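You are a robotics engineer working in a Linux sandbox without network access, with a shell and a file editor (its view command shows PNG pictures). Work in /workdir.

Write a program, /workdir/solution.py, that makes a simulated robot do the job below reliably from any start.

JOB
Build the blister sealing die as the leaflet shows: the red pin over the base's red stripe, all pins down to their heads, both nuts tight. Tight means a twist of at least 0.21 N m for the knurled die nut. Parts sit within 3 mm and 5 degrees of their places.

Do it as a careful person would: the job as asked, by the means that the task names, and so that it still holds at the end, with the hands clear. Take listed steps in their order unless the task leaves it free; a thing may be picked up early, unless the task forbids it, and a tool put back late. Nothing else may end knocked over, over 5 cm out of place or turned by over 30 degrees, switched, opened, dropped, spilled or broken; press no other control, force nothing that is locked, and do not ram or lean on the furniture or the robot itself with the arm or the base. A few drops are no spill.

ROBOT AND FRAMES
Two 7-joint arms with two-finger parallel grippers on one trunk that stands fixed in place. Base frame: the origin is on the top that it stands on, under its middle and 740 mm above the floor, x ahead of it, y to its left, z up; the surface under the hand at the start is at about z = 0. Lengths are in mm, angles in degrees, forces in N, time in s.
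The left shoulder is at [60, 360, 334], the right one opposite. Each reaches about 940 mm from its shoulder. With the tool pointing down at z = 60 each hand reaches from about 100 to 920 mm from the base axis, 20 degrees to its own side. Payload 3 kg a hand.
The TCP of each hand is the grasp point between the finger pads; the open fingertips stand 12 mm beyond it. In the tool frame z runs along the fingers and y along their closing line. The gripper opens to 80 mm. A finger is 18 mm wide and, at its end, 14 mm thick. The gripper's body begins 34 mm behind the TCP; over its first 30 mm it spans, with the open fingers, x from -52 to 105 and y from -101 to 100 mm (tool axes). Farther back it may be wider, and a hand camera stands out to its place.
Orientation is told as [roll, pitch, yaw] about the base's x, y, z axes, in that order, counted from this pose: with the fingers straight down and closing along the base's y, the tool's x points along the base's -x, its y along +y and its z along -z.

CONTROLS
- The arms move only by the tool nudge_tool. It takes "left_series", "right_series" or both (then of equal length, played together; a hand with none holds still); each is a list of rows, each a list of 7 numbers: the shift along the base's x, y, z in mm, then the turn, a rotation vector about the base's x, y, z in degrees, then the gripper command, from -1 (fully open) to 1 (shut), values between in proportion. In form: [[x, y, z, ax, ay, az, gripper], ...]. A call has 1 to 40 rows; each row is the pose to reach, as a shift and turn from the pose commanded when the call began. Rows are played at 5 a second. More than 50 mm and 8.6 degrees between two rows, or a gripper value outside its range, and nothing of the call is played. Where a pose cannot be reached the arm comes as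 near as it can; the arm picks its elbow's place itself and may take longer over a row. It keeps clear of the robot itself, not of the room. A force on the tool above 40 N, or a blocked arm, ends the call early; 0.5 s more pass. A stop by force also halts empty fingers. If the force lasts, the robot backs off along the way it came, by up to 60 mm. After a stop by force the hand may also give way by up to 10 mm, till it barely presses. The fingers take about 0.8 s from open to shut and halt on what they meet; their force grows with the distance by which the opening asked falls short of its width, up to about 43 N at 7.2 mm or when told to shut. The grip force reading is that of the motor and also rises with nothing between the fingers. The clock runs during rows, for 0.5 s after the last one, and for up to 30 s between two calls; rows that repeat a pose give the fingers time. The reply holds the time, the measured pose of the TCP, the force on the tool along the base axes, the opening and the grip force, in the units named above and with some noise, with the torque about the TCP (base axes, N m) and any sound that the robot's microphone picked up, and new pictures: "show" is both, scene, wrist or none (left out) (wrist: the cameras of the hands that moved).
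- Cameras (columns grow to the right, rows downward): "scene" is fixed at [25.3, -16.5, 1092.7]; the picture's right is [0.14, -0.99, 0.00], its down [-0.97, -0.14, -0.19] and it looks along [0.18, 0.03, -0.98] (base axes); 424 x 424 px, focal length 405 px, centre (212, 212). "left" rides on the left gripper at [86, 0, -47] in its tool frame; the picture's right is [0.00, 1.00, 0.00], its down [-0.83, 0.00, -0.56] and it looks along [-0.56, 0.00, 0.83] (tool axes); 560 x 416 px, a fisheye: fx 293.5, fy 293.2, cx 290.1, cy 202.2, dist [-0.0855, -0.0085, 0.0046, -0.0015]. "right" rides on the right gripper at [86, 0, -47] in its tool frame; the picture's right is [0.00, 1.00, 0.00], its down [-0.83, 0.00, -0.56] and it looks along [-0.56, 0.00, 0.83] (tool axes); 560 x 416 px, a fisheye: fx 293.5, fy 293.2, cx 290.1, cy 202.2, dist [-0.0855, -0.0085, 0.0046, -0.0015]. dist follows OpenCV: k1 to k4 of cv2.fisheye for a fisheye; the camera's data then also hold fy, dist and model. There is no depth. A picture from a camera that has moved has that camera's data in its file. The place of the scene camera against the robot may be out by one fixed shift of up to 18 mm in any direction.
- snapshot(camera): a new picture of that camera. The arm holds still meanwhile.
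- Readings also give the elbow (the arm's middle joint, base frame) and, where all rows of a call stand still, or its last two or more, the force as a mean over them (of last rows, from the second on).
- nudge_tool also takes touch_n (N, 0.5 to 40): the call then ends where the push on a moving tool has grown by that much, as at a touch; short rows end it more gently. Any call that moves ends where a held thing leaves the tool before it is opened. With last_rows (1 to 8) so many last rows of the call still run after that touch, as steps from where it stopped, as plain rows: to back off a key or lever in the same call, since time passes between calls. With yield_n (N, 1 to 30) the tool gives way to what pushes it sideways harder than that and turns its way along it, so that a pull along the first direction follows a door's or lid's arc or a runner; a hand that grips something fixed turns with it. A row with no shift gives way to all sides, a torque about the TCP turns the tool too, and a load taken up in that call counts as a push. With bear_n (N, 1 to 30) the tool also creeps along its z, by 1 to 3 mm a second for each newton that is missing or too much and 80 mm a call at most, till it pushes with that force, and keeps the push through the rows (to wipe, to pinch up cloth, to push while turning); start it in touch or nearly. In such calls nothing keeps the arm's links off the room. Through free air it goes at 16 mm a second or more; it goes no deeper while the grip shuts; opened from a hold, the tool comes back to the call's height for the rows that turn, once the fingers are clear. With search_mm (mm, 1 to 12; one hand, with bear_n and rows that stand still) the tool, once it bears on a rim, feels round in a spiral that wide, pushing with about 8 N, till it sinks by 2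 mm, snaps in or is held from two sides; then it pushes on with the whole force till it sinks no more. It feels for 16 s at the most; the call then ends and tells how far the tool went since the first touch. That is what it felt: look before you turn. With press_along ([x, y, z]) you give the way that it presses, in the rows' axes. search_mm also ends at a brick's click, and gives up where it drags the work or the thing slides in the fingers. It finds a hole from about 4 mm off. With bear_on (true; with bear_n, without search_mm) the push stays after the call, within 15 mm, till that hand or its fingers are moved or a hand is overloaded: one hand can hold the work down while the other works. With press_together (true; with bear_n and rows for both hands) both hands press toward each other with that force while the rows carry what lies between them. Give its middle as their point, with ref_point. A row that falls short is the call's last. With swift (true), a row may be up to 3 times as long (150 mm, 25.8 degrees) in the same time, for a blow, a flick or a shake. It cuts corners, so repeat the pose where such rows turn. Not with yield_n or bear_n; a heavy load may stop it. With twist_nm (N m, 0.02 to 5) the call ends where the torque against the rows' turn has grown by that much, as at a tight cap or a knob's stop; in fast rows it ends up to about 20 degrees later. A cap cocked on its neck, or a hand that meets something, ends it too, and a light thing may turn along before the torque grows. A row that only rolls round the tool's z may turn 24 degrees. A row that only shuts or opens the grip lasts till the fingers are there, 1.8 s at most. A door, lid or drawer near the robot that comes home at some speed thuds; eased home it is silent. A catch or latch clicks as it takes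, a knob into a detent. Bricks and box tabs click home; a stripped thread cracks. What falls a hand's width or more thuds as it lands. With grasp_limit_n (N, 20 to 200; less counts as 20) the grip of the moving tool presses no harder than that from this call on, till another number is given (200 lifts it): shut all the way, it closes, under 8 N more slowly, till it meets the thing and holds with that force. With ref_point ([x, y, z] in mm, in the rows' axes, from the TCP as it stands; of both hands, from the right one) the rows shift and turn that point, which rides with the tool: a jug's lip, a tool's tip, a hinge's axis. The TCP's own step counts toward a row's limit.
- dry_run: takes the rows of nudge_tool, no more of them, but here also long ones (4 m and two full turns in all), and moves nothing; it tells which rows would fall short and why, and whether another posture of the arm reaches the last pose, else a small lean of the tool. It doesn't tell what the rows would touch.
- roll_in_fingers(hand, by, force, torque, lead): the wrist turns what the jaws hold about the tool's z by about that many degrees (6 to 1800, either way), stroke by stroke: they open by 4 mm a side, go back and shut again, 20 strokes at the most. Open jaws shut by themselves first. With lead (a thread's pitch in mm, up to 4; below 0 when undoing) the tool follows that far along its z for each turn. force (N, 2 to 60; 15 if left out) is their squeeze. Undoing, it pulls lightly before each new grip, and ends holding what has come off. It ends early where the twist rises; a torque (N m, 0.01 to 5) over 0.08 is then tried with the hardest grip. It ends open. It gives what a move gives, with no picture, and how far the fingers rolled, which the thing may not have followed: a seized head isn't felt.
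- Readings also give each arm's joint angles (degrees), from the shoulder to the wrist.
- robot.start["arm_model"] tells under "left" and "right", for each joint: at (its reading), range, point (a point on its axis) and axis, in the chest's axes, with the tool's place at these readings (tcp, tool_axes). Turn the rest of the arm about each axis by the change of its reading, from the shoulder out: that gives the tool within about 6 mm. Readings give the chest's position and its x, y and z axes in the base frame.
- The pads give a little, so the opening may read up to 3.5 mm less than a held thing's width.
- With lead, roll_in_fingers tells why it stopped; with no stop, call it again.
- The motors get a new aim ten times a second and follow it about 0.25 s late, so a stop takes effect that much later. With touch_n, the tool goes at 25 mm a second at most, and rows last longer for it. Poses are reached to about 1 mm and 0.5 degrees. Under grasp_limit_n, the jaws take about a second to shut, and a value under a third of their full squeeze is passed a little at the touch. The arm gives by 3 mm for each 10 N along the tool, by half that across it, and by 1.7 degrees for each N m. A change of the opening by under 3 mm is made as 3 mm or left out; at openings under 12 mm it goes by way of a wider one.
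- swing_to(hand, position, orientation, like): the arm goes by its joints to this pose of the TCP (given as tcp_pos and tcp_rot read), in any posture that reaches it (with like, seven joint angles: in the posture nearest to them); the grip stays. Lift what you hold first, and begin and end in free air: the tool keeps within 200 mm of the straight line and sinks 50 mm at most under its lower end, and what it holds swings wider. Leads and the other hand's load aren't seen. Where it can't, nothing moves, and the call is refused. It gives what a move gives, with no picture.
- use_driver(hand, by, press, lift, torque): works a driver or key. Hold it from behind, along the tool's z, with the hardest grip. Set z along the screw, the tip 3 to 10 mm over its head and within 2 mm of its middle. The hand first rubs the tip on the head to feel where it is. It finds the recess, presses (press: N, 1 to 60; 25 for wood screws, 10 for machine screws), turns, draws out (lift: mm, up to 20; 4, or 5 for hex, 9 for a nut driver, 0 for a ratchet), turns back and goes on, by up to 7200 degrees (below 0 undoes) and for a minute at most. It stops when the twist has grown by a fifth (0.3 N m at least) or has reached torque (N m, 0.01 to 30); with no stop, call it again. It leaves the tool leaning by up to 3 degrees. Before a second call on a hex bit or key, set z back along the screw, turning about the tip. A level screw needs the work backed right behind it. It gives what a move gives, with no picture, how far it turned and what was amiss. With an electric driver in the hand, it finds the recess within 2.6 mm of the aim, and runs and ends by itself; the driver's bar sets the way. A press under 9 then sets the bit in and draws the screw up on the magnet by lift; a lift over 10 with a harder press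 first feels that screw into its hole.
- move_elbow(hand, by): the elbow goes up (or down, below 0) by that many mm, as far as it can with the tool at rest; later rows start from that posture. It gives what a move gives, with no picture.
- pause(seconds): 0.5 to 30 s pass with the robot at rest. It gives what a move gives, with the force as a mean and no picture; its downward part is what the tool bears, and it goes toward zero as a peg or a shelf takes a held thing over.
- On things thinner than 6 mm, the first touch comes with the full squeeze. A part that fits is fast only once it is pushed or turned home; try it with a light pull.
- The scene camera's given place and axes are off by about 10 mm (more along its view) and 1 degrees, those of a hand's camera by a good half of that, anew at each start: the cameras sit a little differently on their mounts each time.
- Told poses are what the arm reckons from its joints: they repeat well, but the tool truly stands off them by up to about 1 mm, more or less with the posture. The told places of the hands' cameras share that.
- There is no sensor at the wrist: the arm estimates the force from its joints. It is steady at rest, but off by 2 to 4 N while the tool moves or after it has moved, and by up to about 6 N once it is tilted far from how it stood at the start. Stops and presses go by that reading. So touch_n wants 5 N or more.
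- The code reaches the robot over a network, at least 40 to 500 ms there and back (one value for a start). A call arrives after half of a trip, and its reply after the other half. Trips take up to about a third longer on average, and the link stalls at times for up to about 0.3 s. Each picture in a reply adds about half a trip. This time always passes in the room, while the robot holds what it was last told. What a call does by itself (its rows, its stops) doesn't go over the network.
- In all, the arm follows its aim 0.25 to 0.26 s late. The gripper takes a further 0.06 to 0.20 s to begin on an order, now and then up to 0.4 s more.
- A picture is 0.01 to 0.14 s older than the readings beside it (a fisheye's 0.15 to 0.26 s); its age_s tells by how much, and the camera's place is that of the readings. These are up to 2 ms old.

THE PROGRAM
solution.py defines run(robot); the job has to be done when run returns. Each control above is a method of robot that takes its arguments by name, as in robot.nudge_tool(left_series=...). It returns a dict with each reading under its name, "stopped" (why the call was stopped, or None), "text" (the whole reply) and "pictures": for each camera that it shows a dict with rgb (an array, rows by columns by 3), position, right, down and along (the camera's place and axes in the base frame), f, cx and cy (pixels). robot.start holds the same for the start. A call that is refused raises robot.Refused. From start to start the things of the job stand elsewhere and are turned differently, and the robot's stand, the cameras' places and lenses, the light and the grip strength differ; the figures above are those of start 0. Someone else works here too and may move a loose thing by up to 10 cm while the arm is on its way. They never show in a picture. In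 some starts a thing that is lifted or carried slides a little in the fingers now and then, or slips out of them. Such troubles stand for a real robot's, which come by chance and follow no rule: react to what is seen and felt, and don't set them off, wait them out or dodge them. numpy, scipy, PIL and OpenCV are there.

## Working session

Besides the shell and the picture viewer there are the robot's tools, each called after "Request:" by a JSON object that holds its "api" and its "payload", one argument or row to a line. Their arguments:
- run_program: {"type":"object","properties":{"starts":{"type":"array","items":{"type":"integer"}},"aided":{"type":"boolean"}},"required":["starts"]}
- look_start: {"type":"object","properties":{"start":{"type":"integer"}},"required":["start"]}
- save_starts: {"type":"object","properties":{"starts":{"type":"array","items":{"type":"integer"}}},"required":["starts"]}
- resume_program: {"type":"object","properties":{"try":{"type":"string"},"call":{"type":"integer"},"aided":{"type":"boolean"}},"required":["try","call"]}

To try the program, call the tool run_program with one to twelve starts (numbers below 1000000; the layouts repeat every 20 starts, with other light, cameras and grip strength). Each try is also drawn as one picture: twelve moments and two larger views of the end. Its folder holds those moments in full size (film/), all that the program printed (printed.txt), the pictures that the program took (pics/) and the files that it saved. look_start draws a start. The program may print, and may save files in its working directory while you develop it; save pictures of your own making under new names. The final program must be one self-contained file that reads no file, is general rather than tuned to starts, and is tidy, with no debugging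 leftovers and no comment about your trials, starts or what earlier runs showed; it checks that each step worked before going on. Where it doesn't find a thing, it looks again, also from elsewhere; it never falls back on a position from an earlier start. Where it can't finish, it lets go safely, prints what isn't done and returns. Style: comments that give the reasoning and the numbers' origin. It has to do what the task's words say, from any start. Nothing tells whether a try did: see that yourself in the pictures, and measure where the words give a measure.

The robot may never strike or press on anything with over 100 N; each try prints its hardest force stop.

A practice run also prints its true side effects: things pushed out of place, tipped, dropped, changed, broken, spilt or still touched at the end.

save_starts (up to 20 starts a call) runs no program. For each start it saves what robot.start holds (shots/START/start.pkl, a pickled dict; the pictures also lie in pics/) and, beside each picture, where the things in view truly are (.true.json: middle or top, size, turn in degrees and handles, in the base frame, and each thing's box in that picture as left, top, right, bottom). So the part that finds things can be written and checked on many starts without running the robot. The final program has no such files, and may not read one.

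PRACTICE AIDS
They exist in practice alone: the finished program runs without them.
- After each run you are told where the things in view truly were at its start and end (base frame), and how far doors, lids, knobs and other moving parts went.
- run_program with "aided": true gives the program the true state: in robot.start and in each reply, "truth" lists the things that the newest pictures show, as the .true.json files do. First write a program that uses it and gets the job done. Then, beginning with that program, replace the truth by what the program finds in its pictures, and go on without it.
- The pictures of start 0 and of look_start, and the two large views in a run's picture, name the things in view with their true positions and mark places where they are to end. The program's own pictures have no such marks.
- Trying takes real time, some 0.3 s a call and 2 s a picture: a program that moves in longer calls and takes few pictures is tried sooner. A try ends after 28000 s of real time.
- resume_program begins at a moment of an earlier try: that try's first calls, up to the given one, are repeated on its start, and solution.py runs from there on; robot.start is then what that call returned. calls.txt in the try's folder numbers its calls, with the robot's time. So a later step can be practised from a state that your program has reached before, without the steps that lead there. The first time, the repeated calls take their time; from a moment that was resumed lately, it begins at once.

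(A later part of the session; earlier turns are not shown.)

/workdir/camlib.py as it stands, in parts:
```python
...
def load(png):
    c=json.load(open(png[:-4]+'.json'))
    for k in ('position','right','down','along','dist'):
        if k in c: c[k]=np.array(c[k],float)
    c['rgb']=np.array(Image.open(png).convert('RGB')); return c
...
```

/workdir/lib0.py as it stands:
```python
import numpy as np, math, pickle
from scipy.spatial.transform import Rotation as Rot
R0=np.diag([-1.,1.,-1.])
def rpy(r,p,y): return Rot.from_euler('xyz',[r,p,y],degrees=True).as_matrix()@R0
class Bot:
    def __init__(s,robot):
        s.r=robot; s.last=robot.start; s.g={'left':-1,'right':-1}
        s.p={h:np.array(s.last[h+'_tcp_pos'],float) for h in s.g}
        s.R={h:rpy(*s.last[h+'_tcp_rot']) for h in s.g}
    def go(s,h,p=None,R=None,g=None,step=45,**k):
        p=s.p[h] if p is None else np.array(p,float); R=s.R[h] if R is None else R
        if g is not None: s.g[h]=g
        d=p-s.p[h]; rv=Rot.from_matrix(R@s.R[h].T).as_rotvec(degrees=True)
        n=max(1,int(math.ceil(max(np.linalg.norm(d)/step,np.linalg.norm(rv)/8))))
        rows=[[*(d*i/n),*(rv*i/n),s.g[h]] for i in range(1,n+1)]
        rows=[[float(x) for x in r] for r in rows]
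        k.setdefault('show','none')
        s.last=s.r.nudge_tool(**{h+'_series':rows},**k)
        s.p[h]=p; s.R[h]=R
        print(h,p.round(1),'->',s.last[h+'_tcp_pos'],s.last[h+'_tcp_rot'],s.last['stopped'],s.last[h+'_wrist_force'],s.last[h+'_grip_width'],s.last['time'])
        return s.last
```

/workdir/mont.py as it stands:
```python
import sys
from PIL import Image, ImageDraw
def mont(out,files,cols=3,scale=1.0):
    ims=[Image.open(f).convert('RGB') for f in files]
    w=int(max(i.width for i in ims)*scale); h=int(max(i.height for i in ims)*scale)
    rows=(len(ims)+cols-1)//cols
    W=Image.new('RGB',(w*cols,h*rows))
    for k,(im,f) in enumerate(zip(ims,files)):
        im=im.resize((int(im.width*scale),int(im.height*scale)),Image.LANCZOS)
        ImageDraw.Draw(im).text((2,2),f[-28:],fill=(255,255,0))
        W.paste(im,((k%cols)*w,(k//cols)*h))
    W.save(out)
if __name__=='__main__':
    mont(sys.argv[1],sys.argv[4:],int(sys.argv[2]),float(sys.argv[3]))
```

```bash
cd /workdir; head -c 15000 runs/004_start0/printed.txt | cut -c1-420; python3 mont.py v/a.png 3 1 $(ls runs/004_start0/pics/*left.png | tail -4)
```

```text
left [632.7 267.2 400. ] -> [632.0, 267.9, 400.2] [0.0, 0.0, -0.1] None [0.7, 0.5, -0.8] 80.2 1.2
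right [ 606.3 -269.1  400. ] -> [605.7, -269.3, 400.6] [0.0, 0.0, 0.0] None [0.6, 1.9, -1.8] 80.2 2.2
left [350. 400. 380.] -> [350.7, 399.8, 381.0] [0.0, 0.0, -0.1] None [0.7, 0.0, -0.6] 80.2 5.0
right [ 350. -400.  380.] -> [351.0, -399.3, 380.9] [0.0, 0.0, 0.0] None [0.9, 0.1, -0.3] 80.2 7.7
right [ 340. -315.  120.] -> [339.9, -314.9, 120.0] [0.1, 0.1, 89.7] None [0.8, 1.2, 0.3] 80.2 11.6
time: 11.6
left_tcp_pos: [350.6, 400.1, 380.6]
left_tcp_rot: [0.0, 0.0, -0.1]
left_wrist_force: [1.5, 0.2, -0.8]
left_ft_torque: [-0.03, 0.1, 0.02]
left_grip_width: 80.2
left_gripper_force: 0.0
left_joint angles: [-2.0, -49.8, -4.7, 153.7, -3.7, 76.0, -4.2]
left_elbow: [-128.1, 360.1, 601.1]
right_tcp_pos: [339.9, -314.9, 120.0]
right_tcp_rot: [0.1, 0.1, 89.7]
right_wrist_force: [0.8, 1.2, 0.3]
right_ft_torque: [-0.17, 0.12, 0.28]
right_grip_width: 80.2
right_gripper_force: 0.1
right_joint angles: [52.6, -24.8, -59.1, 173.7, -48.8, 28.7, -48.7]
right_elbow: [59.0, -477.9, 639.2]
right joints allow a turn about the tool's z of: [160.0, -30.0]
chest position: [0.1, -0.0, 334.0]
chest axes: [[1.0, 0.0, 0.0], [0.0, 1.0, 0.0], [0.0, 0.0, 1.0]]
[317, -315, 30] -180 right hand would fall short: row 1, 2, 3 (row 1: joint 4, 7 at its end (1 is at the shoulder); short by 1.0 mm and 101.0 degrees; another posture of the arm reaches the last pose)
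[317, -315, 30] -90 right hand would fall short: row 1, 2, 3 (row 1: joint 4, 7 at its end (1 is at the shoulder); short by 3.0 mm and 9.0 degrees; another posture of the arm reaches the last pose)
[317, -315, 30] 0 right hand would fall short: row 2, 3 (row 2: the arm would meet the robot's body; short by 19.0 mm and 0.0 degrees; another posture of the arm reaches the last pose)
[317, -315, 30] 90 right hand would fall short: row 2, 3 (row 2: the arm would meet the robot's body; short by 19.0 mm and 0.0 degrees; another posture of the arm reaches the last pose)
[267, -365, 30] -180 right hand would fall short: row 1, 2, 3 (row 1: joint 4, 7 at its end (1 is at the shoulder); short by 1.0 mm and 101.0 degrees; another posture of the arm reaches the last pose)
[267, -365, 30] -90 right hand would fall short: row 1, 2, 3 (row 1: joint 4, 7 at its end (1 is at the shoulder); short by 3.0 mm and 9.0 degrees; another posture of the arm reaches the last pose)
[267, -365, 30] 0 right hand would fall short: row 2, 3 (row 2: the arm would meet the robot's body; short by 84.0 mm and 0.0 degrees; no clear posture reaches the last pose from here; it does with the tool turned by [0.0, 15.0, 0.0] degrees about the base axes)
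[267, -365, 30] 90 right hand would fall short: row 2, 3 (row 2: the arm would meet the robot's body; short by 84.0 mm and 0.0 degrees; another posture of the arm reaches the last pose)
[267, -415, 30] -180 right hand would fall short: row 1, 2, 3 (row 1: joint 4, 7 at its end (1 is at the shoulder); short by 1.0 mm and 101.0 degrees; another posture of the arm reaches the last pose)
[267, -415, 30] -90 right hand would fall short: row 1, 2, 3 (row 1: joint 4, 7 at its end (1 is at the shoulder); short by 3.0 mm and 9.0 degrees; another posture of the arm reaches the last pose)
[267, -415, 30] 0 right hand would fall short: row 2, 3 (row 2: the arm would meet the robot's body; short by 117.0 mm and 0.0 degrees; another posture of the arm reaches the last pose)
[267, -415, 30] 90 right hand would fall short: row 2, 3 (row 2: the arm would meet the robot's body; short by 119.0 mm and 0.0 degrees; another posture of the arm reaches the last pose)
[267, -465, 30] -180 right hand would fall short: row 1, 2, 3 (row 1: joint 4, 7 at its end (1 is at the shoulder); short by 1.0 mm and 101.0 degrees; another posture of the arm reaches the last pose)
[267, -465, 30] -90 right hand would fall short: row 1, 2, 3 (row 1: joint 4, 7 at its end (1 is at the shoulder); short by 3.0 mm and 9.0 degrees; another posture of the arm reaches the last pose)
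[267, -465, 30] 0 right hand would fall short: row 2, 3 (row 2: the arm would meet the robot's body; short by 159.0 mm and 0.0 degrees; another posture of the arm reaches the last pose)
[267, -465, 30] 90 right hand would fall short: row 2, 3 (row 2: the arm would meet the robot's body; short by 160.0 mm and 0.0 degrees; another posture of the arm reaches the last pose)
[192, -365, 30] -180 right hand would fall short: row 1, 2, 3 (row 1: joint 4, 7 at its end (1 is at the shoulder); short by 1.0 mm and 101.0 degrees; no clear posture reaches the last pose from here; it does with the tool turned by [0.0, 30.0, 0.0] degrees about the base axes)
[192, -365, 30] -90 right hand would fall short: row 1, 2, 3 (row 1: joint 4, 7 at its end (1 is at the shoulder); short by 3.0 mm and 9.0 degrees; no clear posture reaches the last pose from here)
[192, -365, 30] 0 right hand would fall short: row 2, 3 (row 2: the arm would meet the robot's body; short by 153.0 mm and 0.0 degrees; no clear posture reaches the last pose from here)
[192, -365, 30] 90 right hand would fall short: row 2, 3 (row 2: the arm would meet the robot's body; short by 153.0 mm and 0.0 degrees; no clear posture reaches the last pose from here)
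[230, -248, 70] -180 right hand would fall short: row 1, 2, 3 (row 1: joint 4, 7 at its end (1 is at the shoulder); short by 1.0 mm and 101.0 degrees; another posture of the arm reaches the last pose)
[230, -248, 70] -90 right hand would fall short: row 1, 2, 3 (row 1: joint 4, 7 at its end (1 is at the shoulder); short by 3.0 mm and 9.0 degrees; another posture of the arm reaches the last pose)
[230, -248, 70] 0 right hand would fall short: row 2, 3 (row 2: the arm would meet the robot's body; short by 123.0 mm and 0.0 degrees; another posture of the arm reaches the last pose)
[230, -248, 70] 90 right hand would fall short: row 2, 3 (row 2: the arm would meet the robot's body; short by 123.0 mm and 0.0 degrees; another posture of the arm reaches the last pose)
[230, -198, 70] -180 right hand would fall short: row 1, 2, 3 (row 1: joint 4, 7 at its end (1 is at the shoulder); short by 1.0 mm and 101.0 degrees; another posture of the arm reaches the last pose)
[230, -198, 70] -90 right hand would fall short: row 1, 2, 3 (row 1: joint 4, 7 at its end (1 is at the shoulder); short by 3.0 mm and 9.0 degrees; another posture of the arm reaches the last pose)
[230, -198, 70] 0 right hand would fall short: row 2, 3 (row 2: the arm would meet the robot's body; short by 153.0 mm and 0.0 degrees; another posture of the arm reaches the last pose)
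[230, -198, 70] 90 right hand would fall short: row 2, 3 (row 2: the arm would meet the robot's body; short by 153.0 mm and 0.0 degrees; another posture of the arm reaches the last pose)
{'stopped': None, 'text': "right hand would fall short: row 2, 3 (row 2: the arm would meet the robot's body; short by 153.0 mm and 0.0 degrees; another posture of the arm reaches the last pose)", 'right hand would fall short': "row 2, 3 (row 2: the arm would meet the robot's body; short by 153.0 mm and 0.0 degrees; another posture of the arm reaches the last pose)", 'truth': [{'name': 'brown cavity plate', 'centre':
right [ 350. -400.  380.] -> [349.5, -400.5, 380.2] [0.1, -0.1, -0.2] None [0.9, 1.0, -0.3] 80.2 17.3
left [300.   0. 200.] -> [299.8, 0.1, 200.7] [0.3, 0.0, 0.0] None [0.6, -0.2, 1.5] 80.2 19.9
[300.2, 0.1, 200.7] [0.0, 0.0, -0.1] [0.8, -0.2, 1.4] [0.06, -0.02, 0.06] [13.8, -9.9, 43.5, 148.8, 10.8, 38.9, 48.3]
[300.2, -0.0, 200.7] [0.0, 0.0, -0.1] [0.6, 0.1, 1.6] [0.03, -0.03, 0.07] [13.8, -9.9, 43.5, 148.8, 10.8, 38.9, 48.3]
[300.2, -0.0, 200.7] [0.0, 0.0, -0.1] [0.5, 0.1, 1.3] [0.02, -0.04, 0.07] [13.8, -9.9, 43.5, 148.8, 10.8, 38.9, 48.3]
[300.2, -0.0, 200.7] [0.0, 0.0, -0.1] [0.7, -0.1, 1.4] [0.05, -0.02, 0.07] [13.8, -9.9, 43.5, 148.8, 10.8, 38.9, 48.3]
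[300.2, -0.0, 200.7] [0.0, 0.0, -0.1] [0.6, -0.2, 1.4] [0.05, -0.03, 0.06] [13.8, -9.9, 43.5, 148.8, 10.8, 38.9, 48.3]
[300.2, -0.0, 200.7] [0.0, 0.0, -0.1] [0.5, -0.2, 1.4] [0.04, -0.04, 0.07] [13.8, -9.9, 43.5, 148.8, 10.8, 38.9, 48.3]
[2.138e+02 1.000e-01 2.491e+02] [7.0e-04 1.0e+00 1.4e-03] [ 0.8264 -0.0014  0.563 ] [ 5.630e-01  7.000e-04 -8.264e-01]
[2.138e+02 1.000e-01 2.491e+02] [7.0e-04 1.0e+00 1.4e-03] [ 0.8264 -0.0014  0.563 ] [ 5.630e-01  7.000e-04 -8.264e-01]
[2.138e+02 1.000e-01 2.491e+02] [7.0e-04 1.0e+00 1.4e-03] [ 0.8264 -0.0014  0.563 ] [ 5.630e-01  7.000e-04 -8.264e-01]
left [300.3   0.  200. ] -> [300.3, 0.2, 199.4] [0.0, 0.0, -0.1] None [1.0, 0.5, 1.7] 80.2 28.5
left [300.6   0.  200. ] -> [300.3, 0.1, 199.5] [0.0, 0.0, -0.1] None [0.8, 0.5, 1.8] 80.2 29.3
left [300.9   0.  200. ] -> [300.3, 0.1, 199.5] [0.0, 0.0, -0.1] None [0.9, 0.4, 1.7] 80.2 30.1
left [301.2   0.  200. ] -> [301.1, 0.4, 199.7] [0.0, 0.0, -0.1] None [1.1, 1.1, 1.8] 80.2 30.9
left [301.5   0.  200. ] -> [301.1, 0.4, 199.7] [0.0, 0.0, -0.1] None [0.9, 0.9, 1.9] 80.2 31.7
left [301.2   0.  200. ] -> [301.1, 0.4, 199.7] [0.0, 0.0, -0.1] None [1.2, 0.7, 1.8] 80.2 32.5
left [300.9   0.  200. ] -> [301.1, 0.4, 199.7] [0.0, 0.0, -0.1] None [1.2, 0.9, 1.7] 80.2 33.3
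left [300.6   0.  200. ] -> [300.3, 0.1, 199.3] [0.0, 0.0, -0.1] None [1.0, 1.1, 1.5] 80.2 34.1
left [300.3   0.  200. ] -> [300.3, 0.1, 199.3] [0.0, 0.0, -0.1] None [0.9, 1.1, 1.5] 80.2 34.9
left [300.   0. 200.] -> [300.3, 0.1, 199.3] [0.0, 0.0, -0.1] None [1.0, 1.2, 1.6] 80.2 35.7
left [299.7   0.  200. ] -> [299.3, 0.2, 199.6] [0.0, 0.0, -0.1] None [0.8, 1.1, 0.9] 80.2 36.5
left [299.4   0.  200. ] -> [299.3, 0.1, 199.6] [0.0, 0.0, -0.1] None [0.8, 1.3, 0.9] 80.2 37.4
left [299.4   0.3 200. ] -> [299.3, 0.1, 199.6] [0.0, 0.0, -0.1] None [0.6, 1.3, 0.9] 80.2 38.1
left [299.4   0.6 200. ] -> [298.9, 1.2, 199.3] [0.0, 0.0, -0.1] None [1.3, 0.9, 0.4] 80.2 39.0
left [299.4   0.9 200. ] -> [299.0, 1.2, 199.4] [0.0, 0.0, -0.1] None [1.3, 1.1, 0.3] 80.2 39.8
left [299.4   1.2 200. ] -> [299.0, 1.2, 199.3] [0.0, 0.0, -0.1] None [1.4, 1.1, 0.0] 80.2 40.6
left [299.4   1.5 200. ] -> [299.0, 1.2, 199.4] [0.0, 0.0, -0.1] None [1.3, 0.9, 0.4] 80.2 41.4
left [299.4   1.2 200. ] -> [299.0, 1.2, 199.4] [0.0, 0.0, -0.1] None [1.3, 1.1, 0.1] 80.2 42.2
left [299.4   0.9 200. ] -> [299.0, 1.2, 199.4] [0.0, 0.0, -0.1] None [1.1, 1.1, 0.3] 80.2 43.0
left [299.4   0.6 200. ] -> [299.0, 1.2, 199.4] [0.0, 0.0, -0.1] None [1.4, 1.3, 0.1] 80.2 43.8
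left [299.4   0.3 200. ] -> [299.0, 1.2, 199.4] [0.0, 0.0, -0.1] None [1.3, 1.4, 0.2] 80.2 44.6
left [299.4  -0.  200. ] -> [299.2, 0.1, 200.5] [0.0, 0.0, -0.1] None [0.9, 1.4, -0.5] 80.2 45.4
left [299.4  -0.3 200. ] -> [299.2, 0.1, 200.4] [0.0, 0.0, -0.1] None [0.9, 1.4, -0.4] 80.2 46.2
left [299.4  -0.6 200. ] -> [299.2, 0.1, 200.4] [0.0, 0.0, -0.1] None [0.8, 1.4, -0.4] 80.2 47.0
left [299.4  -0.6 200.3] -> [299.2, 0.1, 200.4] [0.0, 0.0, -0.1] None [0.7, 1.5, -0.5] 80.2 47.9
left [299.4  -0.6 200.6] -> [299.2, 0.1, 200.4] [0.0, 0.0, -0.1] None [0.9, 1.5, -0.5] 80.2 48.6
left [299.4  -0.6 200.9] -> [299.2, 0.1, 200.4] [0.0, 0.0, -0.1] None [0.7, 1.3, -0.4] 80.2 49.5
left [299.4  -0.6 201.2] -> [299.1, -0.4, 201.0] [0.0, 0.0, -0.1] None [1.5, 1.6, 0.0] 80.2 50.3
left [299.4  -0.6 201.5] -> [299.1, -0.4, 200.9] [0.0, 0.0, -0.1] None [1.6, 1.5, 0.0] 80.2 51.1
left [299.4  -0.6 201.2] -> [299.2, -0.4, 201.0] [0.0, 0.0, -0.1] None [1.5, 1.4, 0.1] 80.2 51.9
left [299.4  -0.6 200.9] -> [299.1, -0.4, 201.0] [0.0, 0.0, -0.1] None [1.6, 1.5, -0.1] 80.2 52.7
left [299.4  -0.6 200.6] -> [299.1, -0.4, 201.0] [0.0, 0.0, -0.1] None [1.6, 1.6, -0.3] 80.2 53.5
left [299.4  -0.6 200.3] -> [299.3, -0.2, 200.0] [0.0, 0.0, -0.1] None [1.6, 1.7, 0.1] 80.2 54.3
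left [299.4  -0.6 200. ] -> [299.4, -0.3, 200.1] [0.0, 0.0, -0.1] None [1.4, 1.5, 0.2] 80.2 55.1
left [299.4  -0.6 199.7] -> [299.3, -0.3, 200.0] [0.0, 0.0, -0.1] None [1.7, 1.6, 0.2] 80.2 55.9
left [299.4  -0.6 199.4] -> [299.4, -0.3, 200.1] [0.0, 0.0, -0.1] None [1.6, 1.7, 0.5] 80.2 56.7
left [299.4  -0.6 199.4] -> [299.4, -0.3, 200.1] [0.0, 0.0, -0.1] None [1.5, 1.6, 0.3] 80.2 57.5
left [299.4  -0.6 199.4] -> [299.4, -0.1, 198.8] [0.0, 0.0, 0.4] None [0.9, 1.2, -0.2] 80.2 58.3
left [299.4  -0.6 199.4] -> [299.5, -0.2, 198.9] [0.0, 0.0, 0.4] None [0.8, 1.3, -0.1] 80.2 59.1
left [299.4  -0.6 199.4] -> [299.5, -0.1, 198.9] [0.0, 0.0, 0.9] None [1.1, 0.9, 0.0] 80.2 59.9
left [299.4  -0.6 199.4] -> [299.4, -0.1, 198.9] [0.0, 0.0, 0.9] None [1.2, 0.8, 0.3] 80.2 60.8
left [299.4  -0.6 199.4] -> [299.4, -0.1, 198.9] [0.0, 0.0, 0.9] None [1.1, 1.0, 0.3] 80.2 61.6
left [299.4  -0.6 199.4] -> [299.5, -0.1, 198.9] [0.0, 0.0, 0.9] None [1.0, 0.8, 0.2] 80.2 62.4
left [299.4  -0.6 199.4] -> [299.4, -0.1, 198.8] [0.0, 0.0, 0.4] None [0.9, 0.7, 0.1] 80.2 63.2
left [299.4  -0.6 199.4] -> [299.4, -0.1, 198.8] [0.0, 0.0, 0.4] None [0.8, 0.8, 0.1] 80.2 64.0
left [299.4  -0.6 199.4] -> [299.4, 0.0, 199.3] [0.0, 0.0, -0.1] None [1.1, 0.6, 0.2] 80.2 64.8
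left [299.4  -0.6 199.4] -> [299.4, 0.1, 199.2] [0.0, 0.0, -0.1] None [1.0, 0.7, 0.5] 80.2 65.6
left [299.4  -0.6 199.4] -> [299.4, 0.0, 199.2] [0.0, 0.0, -0.1] None [0.9, 0.5, 0.2] 80.2 66.4
left [300. -40. 120.] -> [299.7, -40.0, 119.6] [-0.2, 0.2, -90.2] None [1.5, 0.8, -1.1] 80.2 69.4
left [ 290. -120.   90.] -> [289.7, -119.5, 89.6] [-0.2, -25.0, -89.8] None [0.6, 0.3, -1.1] 80.2 70.8
left [ 290. -300.   90.] -> [289.9, -299.6, 89.4] [-0.1, 0.4, -90.1] None [1.4, -0.9, -0.8] 80.2 72.4
left [ 290. -340.   70.] -> [289.9, -339.5, 70.7] [-0.1,
```

View /workdir/v/a.png

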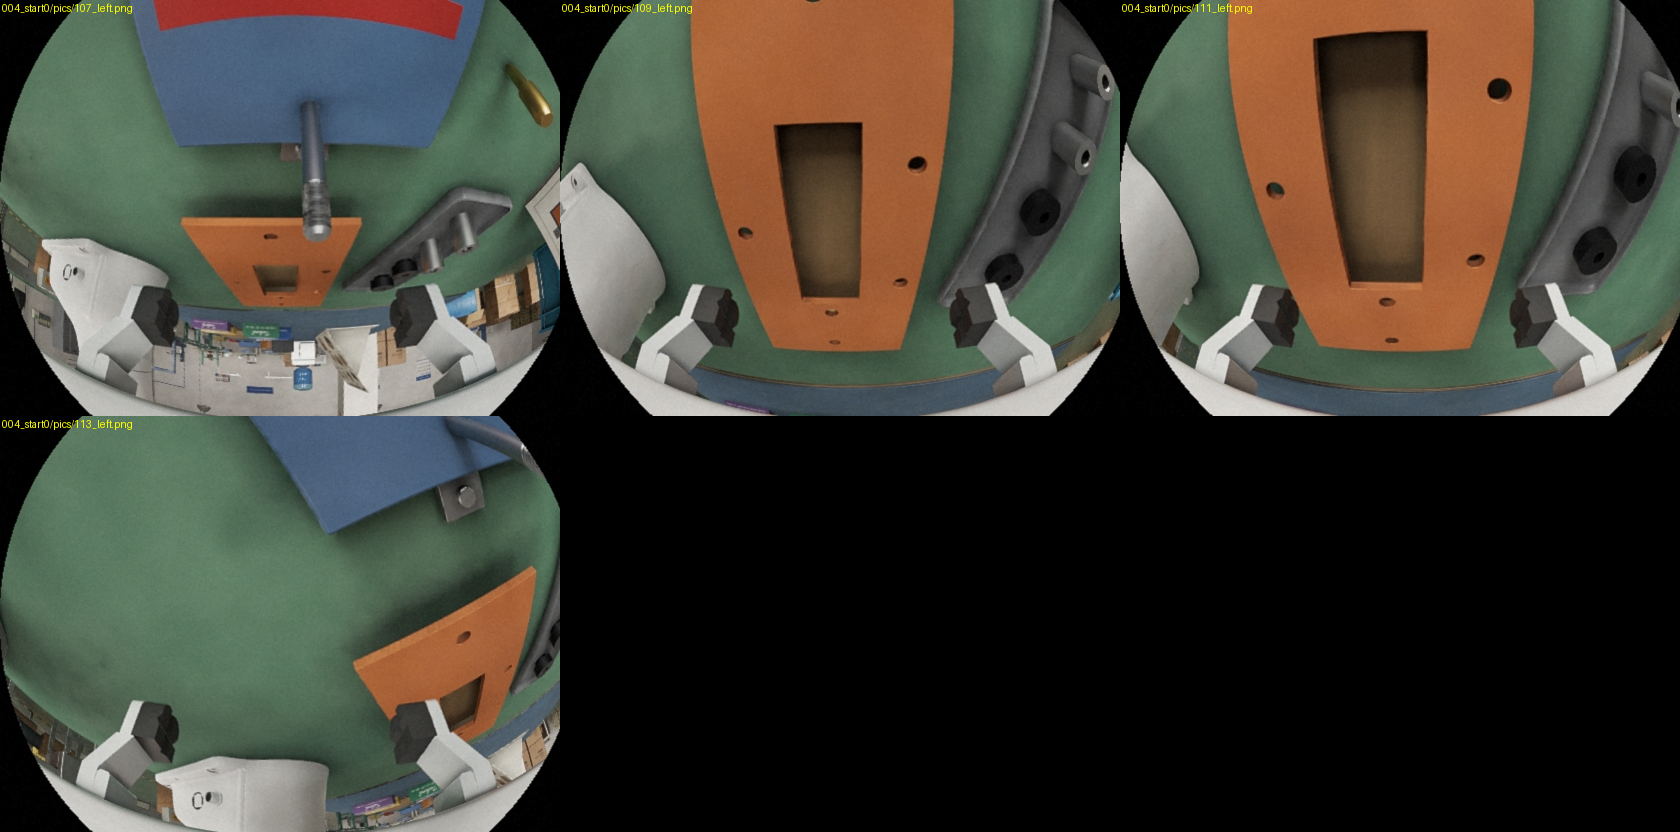

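```bash
cd /workdir; cat > kin0.py <<'EOF'
def rodr(ax,ang):
    K=np.array([[0,-ax[2],ax[1]],[ax[2],0,-ax[0]],[-ax[1],ax[0],0]])
    return np.eye(3)+np.sin(ang)[:,None,None]*K+(1-np.cos(ang))[:,None,None]*(K@K)
class Chain:
    def __init__(s,m,chest):
        s.at=np.array(m['at']); s.lim=np.array(m['range']); s.pt=np.array(m['point'])+chest
        s.ax=np.array(m['axis']); s.ax/=np.linalg.norm(s.ax,axis=1)[:,None]
        s.tcp=np.array(m['tcp'])+chest; s.R=Rot.from_matrix(np.array(m['tool_axes']).T).as_matrix()
    def fk(s,q):
        q=np.atleast_2d(q); n=len(q)
        R=np.tile(np.eye(3),(n,1,1)); t=np.zeros((n,3)); pts=[]; axs=[]
        for i in range(7):
            p=R@s.pt[i]+t; pts.append(p); axs.append(R@s.ax[i])
            R=R@rodr(s.ax[i],np.radians(q[:,i]-s.at[i])); t=p-R@s.pt[i]
        return R@s.tcp+t,R@s.R,np.stack(pts,1),np.stack(axs,1)
    def ik(s,p,R,q,it=60,margin=3):
        q=np.array(np.atleast_2d(q),float); lo,hi=s.lim[:,0]+margin,s.lim[:,1]-margin
        for _ in range(it):
            pp,RR,pts,axs=s.fk(q)
            e=np.c_[p-pp,300*Rot.from_matrix(R@RR.transpose(0,2,1)).as_rotvec()]
            J=np.concatenate([np.cross(axs,pp[:,None]-pts),300*axs],2)
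            for k in range(2):
                dq=np.degrees(J@np.linalg.solve(J.transpose(0,2,1)@J+200*np.eye(6),e[...,None]))[...,0]
                J[((q<=lo)&(dq<0))|((q>=hi)&(dq>0))]=0
            dq*=np.minimum(1,20/np.maximum(1e-9,np.abs(dq).max(1)))[:,None]
            q=np.clip(q+dq,lo,hi)
        return q,np.linalg.norm(e,axis=1)
    def sols(s,p,R,n=150):
        rng=np.random.default_rng(0)
        q=rng.uniform([-100,-60,-70,60,-150,-20,-200],[100,70,70,170,150,120,110],(n,7))
        q,e=s.ik(np.array(p,float),R,q); return q[e<0.5]
EOF
cat > t1.py <<'EOF'
exec(open('lib0.py').read()); exec(open('kin0.py').read())
import time
np.set_printoptions(suppress=True,linewidth=200,precision=0)
d=pickle.load(open('shots/0/start.pkl','rb'))
C={h:Chain(d['arm_model'][h],np.array([0,0,334.])) for h in ('left','right')}
for p,y in (([267,-465,28],90),([267,-465,28],-90),([230,-248,70],0)):
    t=time.time(); q=C['right'].sols(p,rpy(0,0,y),300); print(p,y,len(q),time.time()-t)
    pp,RR,pts,ax=C['right'].fk(q)
    o=np.argsort(q[:,4]); 
    for i in o[::max(1,len(o)//14)]:
        print(q[i],'elbow',pts[i,3],'wrist',pts[i,4],round(float(np.hypot(*(pts[i,4]-pts[i,0])[:2]))))
EOF
python3 t1.py
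```

```text
[267, -465, 28] 90 267 0.14992451667785645
[ -26.   19.   -8.  153. -161.   -8.   38.] elbow [ 220. -449.  605.] wrist [ 321. -534.  235.] 314
[ -34.   16.  -12.  163. -114.   -4.  -21.] elbow [ 186. -466.  616.] wrist [ 235. -547.  235.] 256
[ -46.   15.   -2.  165. -108.   -0.  -30.] elbow [ 169. -477.  619.] wrist [ 223. -541.  235.] 243
[  48.  -46. -113.  171. -105.   43.  -54.] elbow [ -50. -596.  531.] wrist [ 196. -517.  235.] 207
[  48.  -46. -113.  171. -105.   43.  -54.] elbow [ -50. -596.  531.] wrist [ 196. -517.  235.] 207
[  48.  -46. -113.  171. -105.   43.  -54.] elbow [ -50. -596.  531.] wrist [ 196. -517.  235.] 207
[ 111.  -15. -161.  167. -103.    5.  -38.] elbow [ 141. -497.  619.] wrist [ 213. -535.  235.] 232
[ -92.   18.   39.  168. -102.   11.  -42.] elbow [ 107. -520.  615.] wrist [ 208. -530.  235.] 225
[ -70.   26.   57.  171.   75.  -22. -180.] elbow [ 187. -504.  598.] wrist [ 267. -377.  235.] 207
[  41.   19.  -42.  168.  101.   13. -191.] elbow [ 217. -296.  613.] wrist [ 284. -379.  235.] 224
[-102.  -46.  113.  171.  105.   43. -180.] elbow [ 186. -132.  531.] wrist [ 267. -377.  235.] 207
[-102.  -46.  113.  171.  105.   43. -180.] elbow [ 186. -132.  531.] wrist [ 267. -377.  235.] 207
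[  -5.   15.   -0.  165.  107.    0. -203.] elbow [ 219. -375.  619.] wrist [ 301. -384.  235.] 242
[-29.  18.  15. 157. 139.  -7. 116.] elbow [ 224. -426.  608.] wrist [ 346. -427.  235.] 294
[-28.  19.   8. 153. 161.  -8.  88.] elbow [ 226. -437.  605.] wrist [ 355. -468.  235.] 314
[267, -465, 28] -90 163 0.14770746231079102
[ -26.   19.   -8.  153. -161.   -8. -142.] elbow [ 220. -449.  605.] wrist [ 322. -534.  235.] 314
[ -25.   19.   -8.  153. -161.   -8. -142.] elbow [ 220. -449.  605.] wrist [ 321. -534.  235.] 314
[ -25.   19.  -13.  155. -146.   -7. -161.] elbow [ 214. -452.  607.] wrist [ 296. -548.  235.] 302
[ -33.   16.  -13.  163. -116.   -4. -200.] elbow [ 188. -464.  616.] wrist [ 237. -548.  235.] 258
[ -39.   15.   -8.  164. -111.   -2. -206.] elbow [ 178. -470.  618.] wrist [ 229. -544.  235.] 250
[-69.  26.  57. 171.  75. -22.   0.] elbow [ 187. -503.  598.] wrist [ 267. -377.  235.] 207
[ 47.  21. -47. 169. 101.  15. -10.] elbow [ 216. -282.  610.] wrist [ 282. -378.  235.] 223
[ 25.  16. -28. 167. 102.   7. -14.] elbow [ 218. -329.  618.] wrist [ 288. -380.  235.] 229
[-102.  -46.  113.  171.  105.   43.    0.] elbow [ 186. -132.  531.] wrist [ 267. -377.  235.] 207
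[-102.  -46.  113.  171.  105.   43.    0.] elbow [ 185. -131.  531.] wrist [ 267. -377.  235.] 207
[-102.  -46.  113.  171.  105.   43.    0.] elbow [ 185. -131.  531.] wrist [ 267. -377.  235.] 207
[-102.  -46.  113.  171.  105.   43.    0.] elbow [ 185. -131.  531.] wrist [ 267. -377.  235.] 207
[-11.  15.   5. 165. 109.  -1. -25.] elbow [ 219. -384.  618.] wrist [ 305. -385.  235.] 246
[-19.  16.  12. 163. 114.  -3. -32.] elbow [ 220. -398.  616.] wrist [ 314. -390.  235.] 256
[-29.  19.  14. 157. 140.  -7. -65.] elbow [ 225. -426.  608.] wrist [ 347. -428.  235.] 295
[230, -248, 70] 0 98 0.1463015079498291
[  54.    9.  -27.  160. -161.  -13. -172.] elbow [ 163. -285.  635.] wrist [ 317. -236.  277.] 286
[  54.    9.  -27.  160. -161.  -13. -172.] elbow [ 163. -285.  635.] wrist [ 317. -236.  277.] 286
[  59.    9.  -35.  161. -156.  -13. -179.] elbow [ 161. -283.  635.] wrist [ 318. -247.  277.] 282
[-104.  -11.  122.  164. -137.  -14. -203.] elbow [ 152. -276.  636.] wrist [ 311. -282.  277.] 263
[-101.  -11.  119.  165. -135.  -14. -206.] elbow [ 150. -274.  636.] wrist [ 309. -286.  277.] 260
[-31.  20.  83. 171. 108. -20. -57.] elbow [ 201. -349.  628.] wrist [ 182. -174.  277.] 223
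[ 154.  -15. -102.  169.  116.  -17.  -66.] elbow [ 186. -332.  634.] wrist [ 194. -168.  277.] 234
[-22.  14.  74. 168. 121. -16. -72.] elbow [ 181. -324.  635.] wrist [ 202. -164.  277.] 242
[-20.  13.  71. 167. 125. -15. -75.] elbow [ 179. -320.  636.] wrist [ 207. -163.  277.] 246
[-20.  13.  70. 167. 125. -15. -76.] elbow [ 178. -320.  636.] wrist [ 209. -163.  277.] 247
[ 161.  -13. -110.  167.  126.  -15.  -77.] elbow [ 178. -319.  636.] wrist [ 210. -162.  277.] 248
[ -7.  11.  54. 163. 140. -13. -94.] elbow [ 173. -306.  636.] wrist [ 237. -160.  277.] 267
[   5.    9.   39.  161.  153.  -13. -110.] elbow [ 171. -299.  635.] wrist [ 260. -165.  277.] 279
[  13.    9.   27.  160.  161.  -13. -121.] elbow [ 170. -295.  635.] wrist [ 276. -173.  277.] 286
```

```bash
cd /workdir; cat lib0.py kin0.py > solution.py; cat >> solution.py <<'EOF'
def torpy(R): return [float(x) for x in Rot.from_matrix(R@R0).as_euler('xyz',degrees=True)]
def swing(b,h,p,R,like):
    t=b.last['time']
    try: b.last=b.r.swing_to(hand=h,position=[float(x) for x in p],orientation=torpy(R),like=[float(x) for x in like])
    except b.r.Refused as e: print('REFUSED',p,like,e); return False
    b.p[h]=np.array(p,float); b.R[h]=R
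    print('swing',h,p,np.round(like),'->',b.last[h+'_joint angles'],b.last[h+'_tcp_pos'],b.last[h+'_tcp_rot'],b.last['stopped'],round(b.last['time']-t,1)); return True
def dry(b,h,ps):
    r=b.r.dry_run(**{h+'_series':[[*map(float,np.array(p)-b.p[h]),0,0,0,-1] for p in ps]}); print('  dry',ps,r['text'])
def tilt(t,yaw): return Rot.from_euler('x',t,degrees=True).as_matrix()@rpy(0,0,yaw)
def run(robot):
    b=Bot(robot)
    C={h:Chain(robot.start['arm_model'][h],np.array([0,0,334.])) for h in b.g}
    for h in b.g: b.go(h,b.p[h]+[0,0,400-b.p[h][2]])
    b.go('left',[350,400,380]); b.go('right',[350,-400,380])
    for yaw,like in ((-90,[-11,15,5,165,109,-1,-25]),(90,[-34,16,-12,163,-114,-4,-21]),(-90,[-28,19,8,153,155,-8,-80])):
        for x,y in ((267,-465),(317,-465),(267,-415),(317,-415),(267,-365),(317,-315)):
            q=C['right'].ik(np.array([x,y,110.]),rpy(0,0,yaw),like)[0][0]
            if swing(b,'right',[x,y,110],rpy(0,0,yaw),q):
                dry(b,'right',[[x,y,28],[x,y,100],[x,y+335,100],[x,y+335,55]])
                if x==267 and y==-465:
                    for yy in (-400,-300,-200,-130):
                        b.go('right',[x,yy,110]); print(b.last['right_joint angles'],b.last['right_elbow'])
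    for like in ([-20,13,70,167,125,-15,-76],[5,9,39,161,153,-13,-110]):
        for x,y in ((230,-248),(230,-198),(280,-248),(230,-148)):
            q=C['right'].ik(np.array([x,y,120.]),rpy(0,0,0),like)[0][0]
            if swing(b,'right',[x,y,120],rpy(0,0,0),q):
                dry(b,'right',[[x,y,70]])
                print(robot.dry_run(right_series=[[0,0,-40,0,0,a,-1] for a in (0,30,60,90,120,60,0,-30,-60,-90,-120)])['text'])
    swing(b,'right',[350,-560,450],rpy(0,0,0),[-30,-20,0,130,0,70,-30])
    b.go('left',[300,0,200],rpy(0,0,-90))
    for t in (0,10,20):
        for x,y in ((267,-465),(317,-465),(267,-415),(317,-415),(267,-365),(317,-365)):
            d=np.array([x,y,28])-b.p['left']
            print(t,x,y,robot.dry_run(left_series=[[float(d[0]),float(d[1]),-100,-t,0,0,-1],[*map(float,d),-t,0,0,-1]])['text'])
    # approach from above
    for tgt in ([280,-98,120],[280,138,120],[317,-300,120]):
        tgt=np.array(tgt,float); b.go('left',tgt+[0,0,30]); aim=tgt.copy()
        for i in range(5):
            d=aim-b.p['left']
            r=robot.nudge_tool(left_series=[[*map(float,d+[0,0,z]),0,0,0,-1] for z in (6,4,2,0,0,0)],show='none'); b.p['left']=aim.copy()
            e=np.array(r['left_tcp_pos'])-tgt; print(tgt,e.round(2),r['left_tcp_rot']); aim-=e
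    # see the gripper
    b.go('left',[300,60,150],rpy(0,0,0))
    swing(b,'right',[330,-300,250],rpy(0,0,0),[10,-20,0,150,0,50,10])
    b.go('right',[300,-180,190],tilt(50,90)); robot.snapshot(camera='right')
    b.go('left',None,rpy(0,0,90)); robot.snapshot(camera='right')
    b.go('left',None,rpy(0,0,0),g=1); b.go('left',None,rpy(0,0,-90)); robot.snapshot(camera='right');robot.snapshot(camera='left')
EOF
```

```text
(no output)
```

Request:
{"api": "run_program", "payload": {
  "starts": [0],
  "aided": true
}}

```text
start 0: the program ran to its end; ended at 148 s after 123 calls; force stops 1, the hardest at 40 N; side effects: none; picture: runs/005_start0/film.png
truly, at the start (base frame, mm): brown cavity plate middle [280.0, 355.0, 21.0], turned -90.0 degrees; orange sealing gasket middle [280.0, -315.0, 19.0], turned -90.0 degrees; brass guide pin middle [426.0, 49.0, 18.0], turned -117.0 degrees; brass guide pin middle [394.0, -66.0, 18.0], turned -75.0 degrees; red stop pin middle [373.0, 69.0, 18.0], turned 126.0 degrees; die spacer middle [434.0, -210.0, 18.0], turned -101.0 degrees; die spacer middle [424.0, -259.0, 18.0], turned -101.0 degrees; knurled die nut middle [415.0, -308.0, 12.0], turned -101.0 degrees; knurled die nut middle [405.0, -362.0, 12.0], turned -101.0 degrees; leaflet middle [609.0, 20.0, 133.0], turned -91.0 degrees; die parts tray middle [419.0, -289.0, 6.0], turned -101.0 degrees
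truly, at the end (base frame, mm): brown cavity plate middle [280.0, 355.0, 21.0], turned -90.0 degrees; orange sealing gasket middle [280.0, -315.0, 19.0], turned -90.0 degrees; brass guide pin middle [426.0, 49.0, 18.0], turned -117.0 degrees; brass guide pin middle [394.0, -66.0, 18.0], turned -75.0 degrees; brass guide pin middle [130.0, 59.0, 18.0], turned 78.0 degrees; red stop pin middle [373.0, 69.0, 18.0], turned 126.0 degrees; die spacer middle [434.0, -210.0, 18.0], turned -101.0 degrees; die spacer middle [424.0, -259.0, 18.0], turned -101.0 degrees; knurled die nut middle [415.0, -308.0, 12.0], turned -101.0 degrees; knurled die nut middle [405.0, -362.0, 12.0], turned -101.0 degrees; die parts tray middle [419.0, -289.0, 6.0], turned -101.0 degrees; leaflet middle [609.0, 20.0, 133.0], turned -91.0 degrees
e from here)
10 267 -415 left hand would fall short: row 1 (row 1: the arm would meet the other arm; short by 72.0 mm and 2.0 degrees; another posture of the arm reaches the last pose)
10 317 -415 every row is in reach
10 267 -365 every row is in reach
10 317 -365 every row is in reach
20 267 -465 left hand would fall short: row 1 (row 1: the arm would meet the other arm; short by 72.0 mm and 3.0 degrees; no clear posture reaches the last pose from here)
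20 317 -465 left hand would fall short: row 2 (row 2: the arm is stretched; short by 36.0 mm and 0.0 degrees; no clear posture reaches the last pose from here)
20 267 -415 every row is in reach
20 317 -415 every row is in reach
20 267 -365 every row is in reach
20 317 -365 every row is in reach
left [280. -98. 150.] -> [280.4, -98.1, 150.3] [0.0, 0.0, -89.9] None [0.2, 0.7, -0.4] 80.2 98.8
[280. -98. 120.] [-0.1 -0.1 -0.4] [0.0, -0.2, -89.9]
[280. -98. 120.] [-0.2 -0.4  0.5] [0.0, -0.2, -89.9]
[280. -98. 120.] [0.7 0.7 0. ] [0.0, -0.2, -89.9]
[280. -98. 120.] [ 0.  -0.3  0.2] [0.0, -0.2, -89.9]
[280. -98. 120.] [-0.1  0.3 -1.1] [0.0, -0.2, -89.9]
left [280. 138. 150.] -> [280.3, 137.8, 149.8] [0.0, -0.4, -89.9] None [1.1, -0.2, 0.5] 80.2 110.4
[280. 138. 120.] [-0.2  0.3 -0.4] [0.0, -0.2, -89.9]
[280. 138. 120.] [ 0.  -0.4  0.2] [0.0, -0.2, -89.9]
[280. 138. 120.] [-0.3  0.5  0.1] [0.0, -0.2, -89.9]
[280. 138. 120.] [ 0.5 -0.4  0. ] [0.0, -0.2, -89.9]
[280. 138. 120.] [0.3 0.3 0. ] [0.0, -0.2, -89.9]
left [ 317. -300.  150.] -> [316.4, -299.7, 149.3] [-0.2, 0.1, -89.9] None [0.9, 1.2, 0.0] 80.2 122.0
[ 317. -300.  120.] [ 0.2  0.4 -0.5] [-0.1, -0.2, -89.9]
[ 317. -300.  120.] [-0.4 -0.6  0.4] [-0.1, -0.2, -89.9]
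[ 317. -300.  120.] [ 0.3  0.  -0.5] [-0.1, -0.2, -89.9]
[ 317. -300.  120.] [0.2 0.4 0.8] [-0.1, -0.2, -89.9]
[ 317. -300.  120.] [ 0.2 -0.7 -0.7] [-0.1, -0.2, -89.9]
left [300.  60. 150.] -> [299.9, 59.9, 149.6] [0.0, 0.0, 0.1] None [0.0, 0.8, -1.2] 80.2 134.2
swing right [330, -300, 250] [ 10 -20   0 150   0  50  10] -> [11.2, -46.5, 1.8, 171.8, 1.3, 54.7, 11.6] [329.8, -299.7, 249.6] [-0.2, 0.0, 0.1] None 2.1
right [ 300. -180.  190.] -> [322.2, -268.2, 233.8] [8.2, -12.2, 21.5] None [1.7, 1.9, 0.0] 80.2 138.1
left [300.  60. 150.] -> [300.0, 60.1, 149.9] [0.1, 0.1, 90.2] None [1.2, -0.4, 0.8] 80.2 141.5
left [300.  60. 150.] -> [300.2, 60.1, 149.9] [-0.1, 0.0, -0.2] None [1.5, 1.2, -0.3] 0.0 144.7
left [300.  60. 150.] -> [300.3, 59.9, 149.6] [-0.2, 0.0, -90.2] None [1.1, 0.9, -0.4] 0.0 147.7
```

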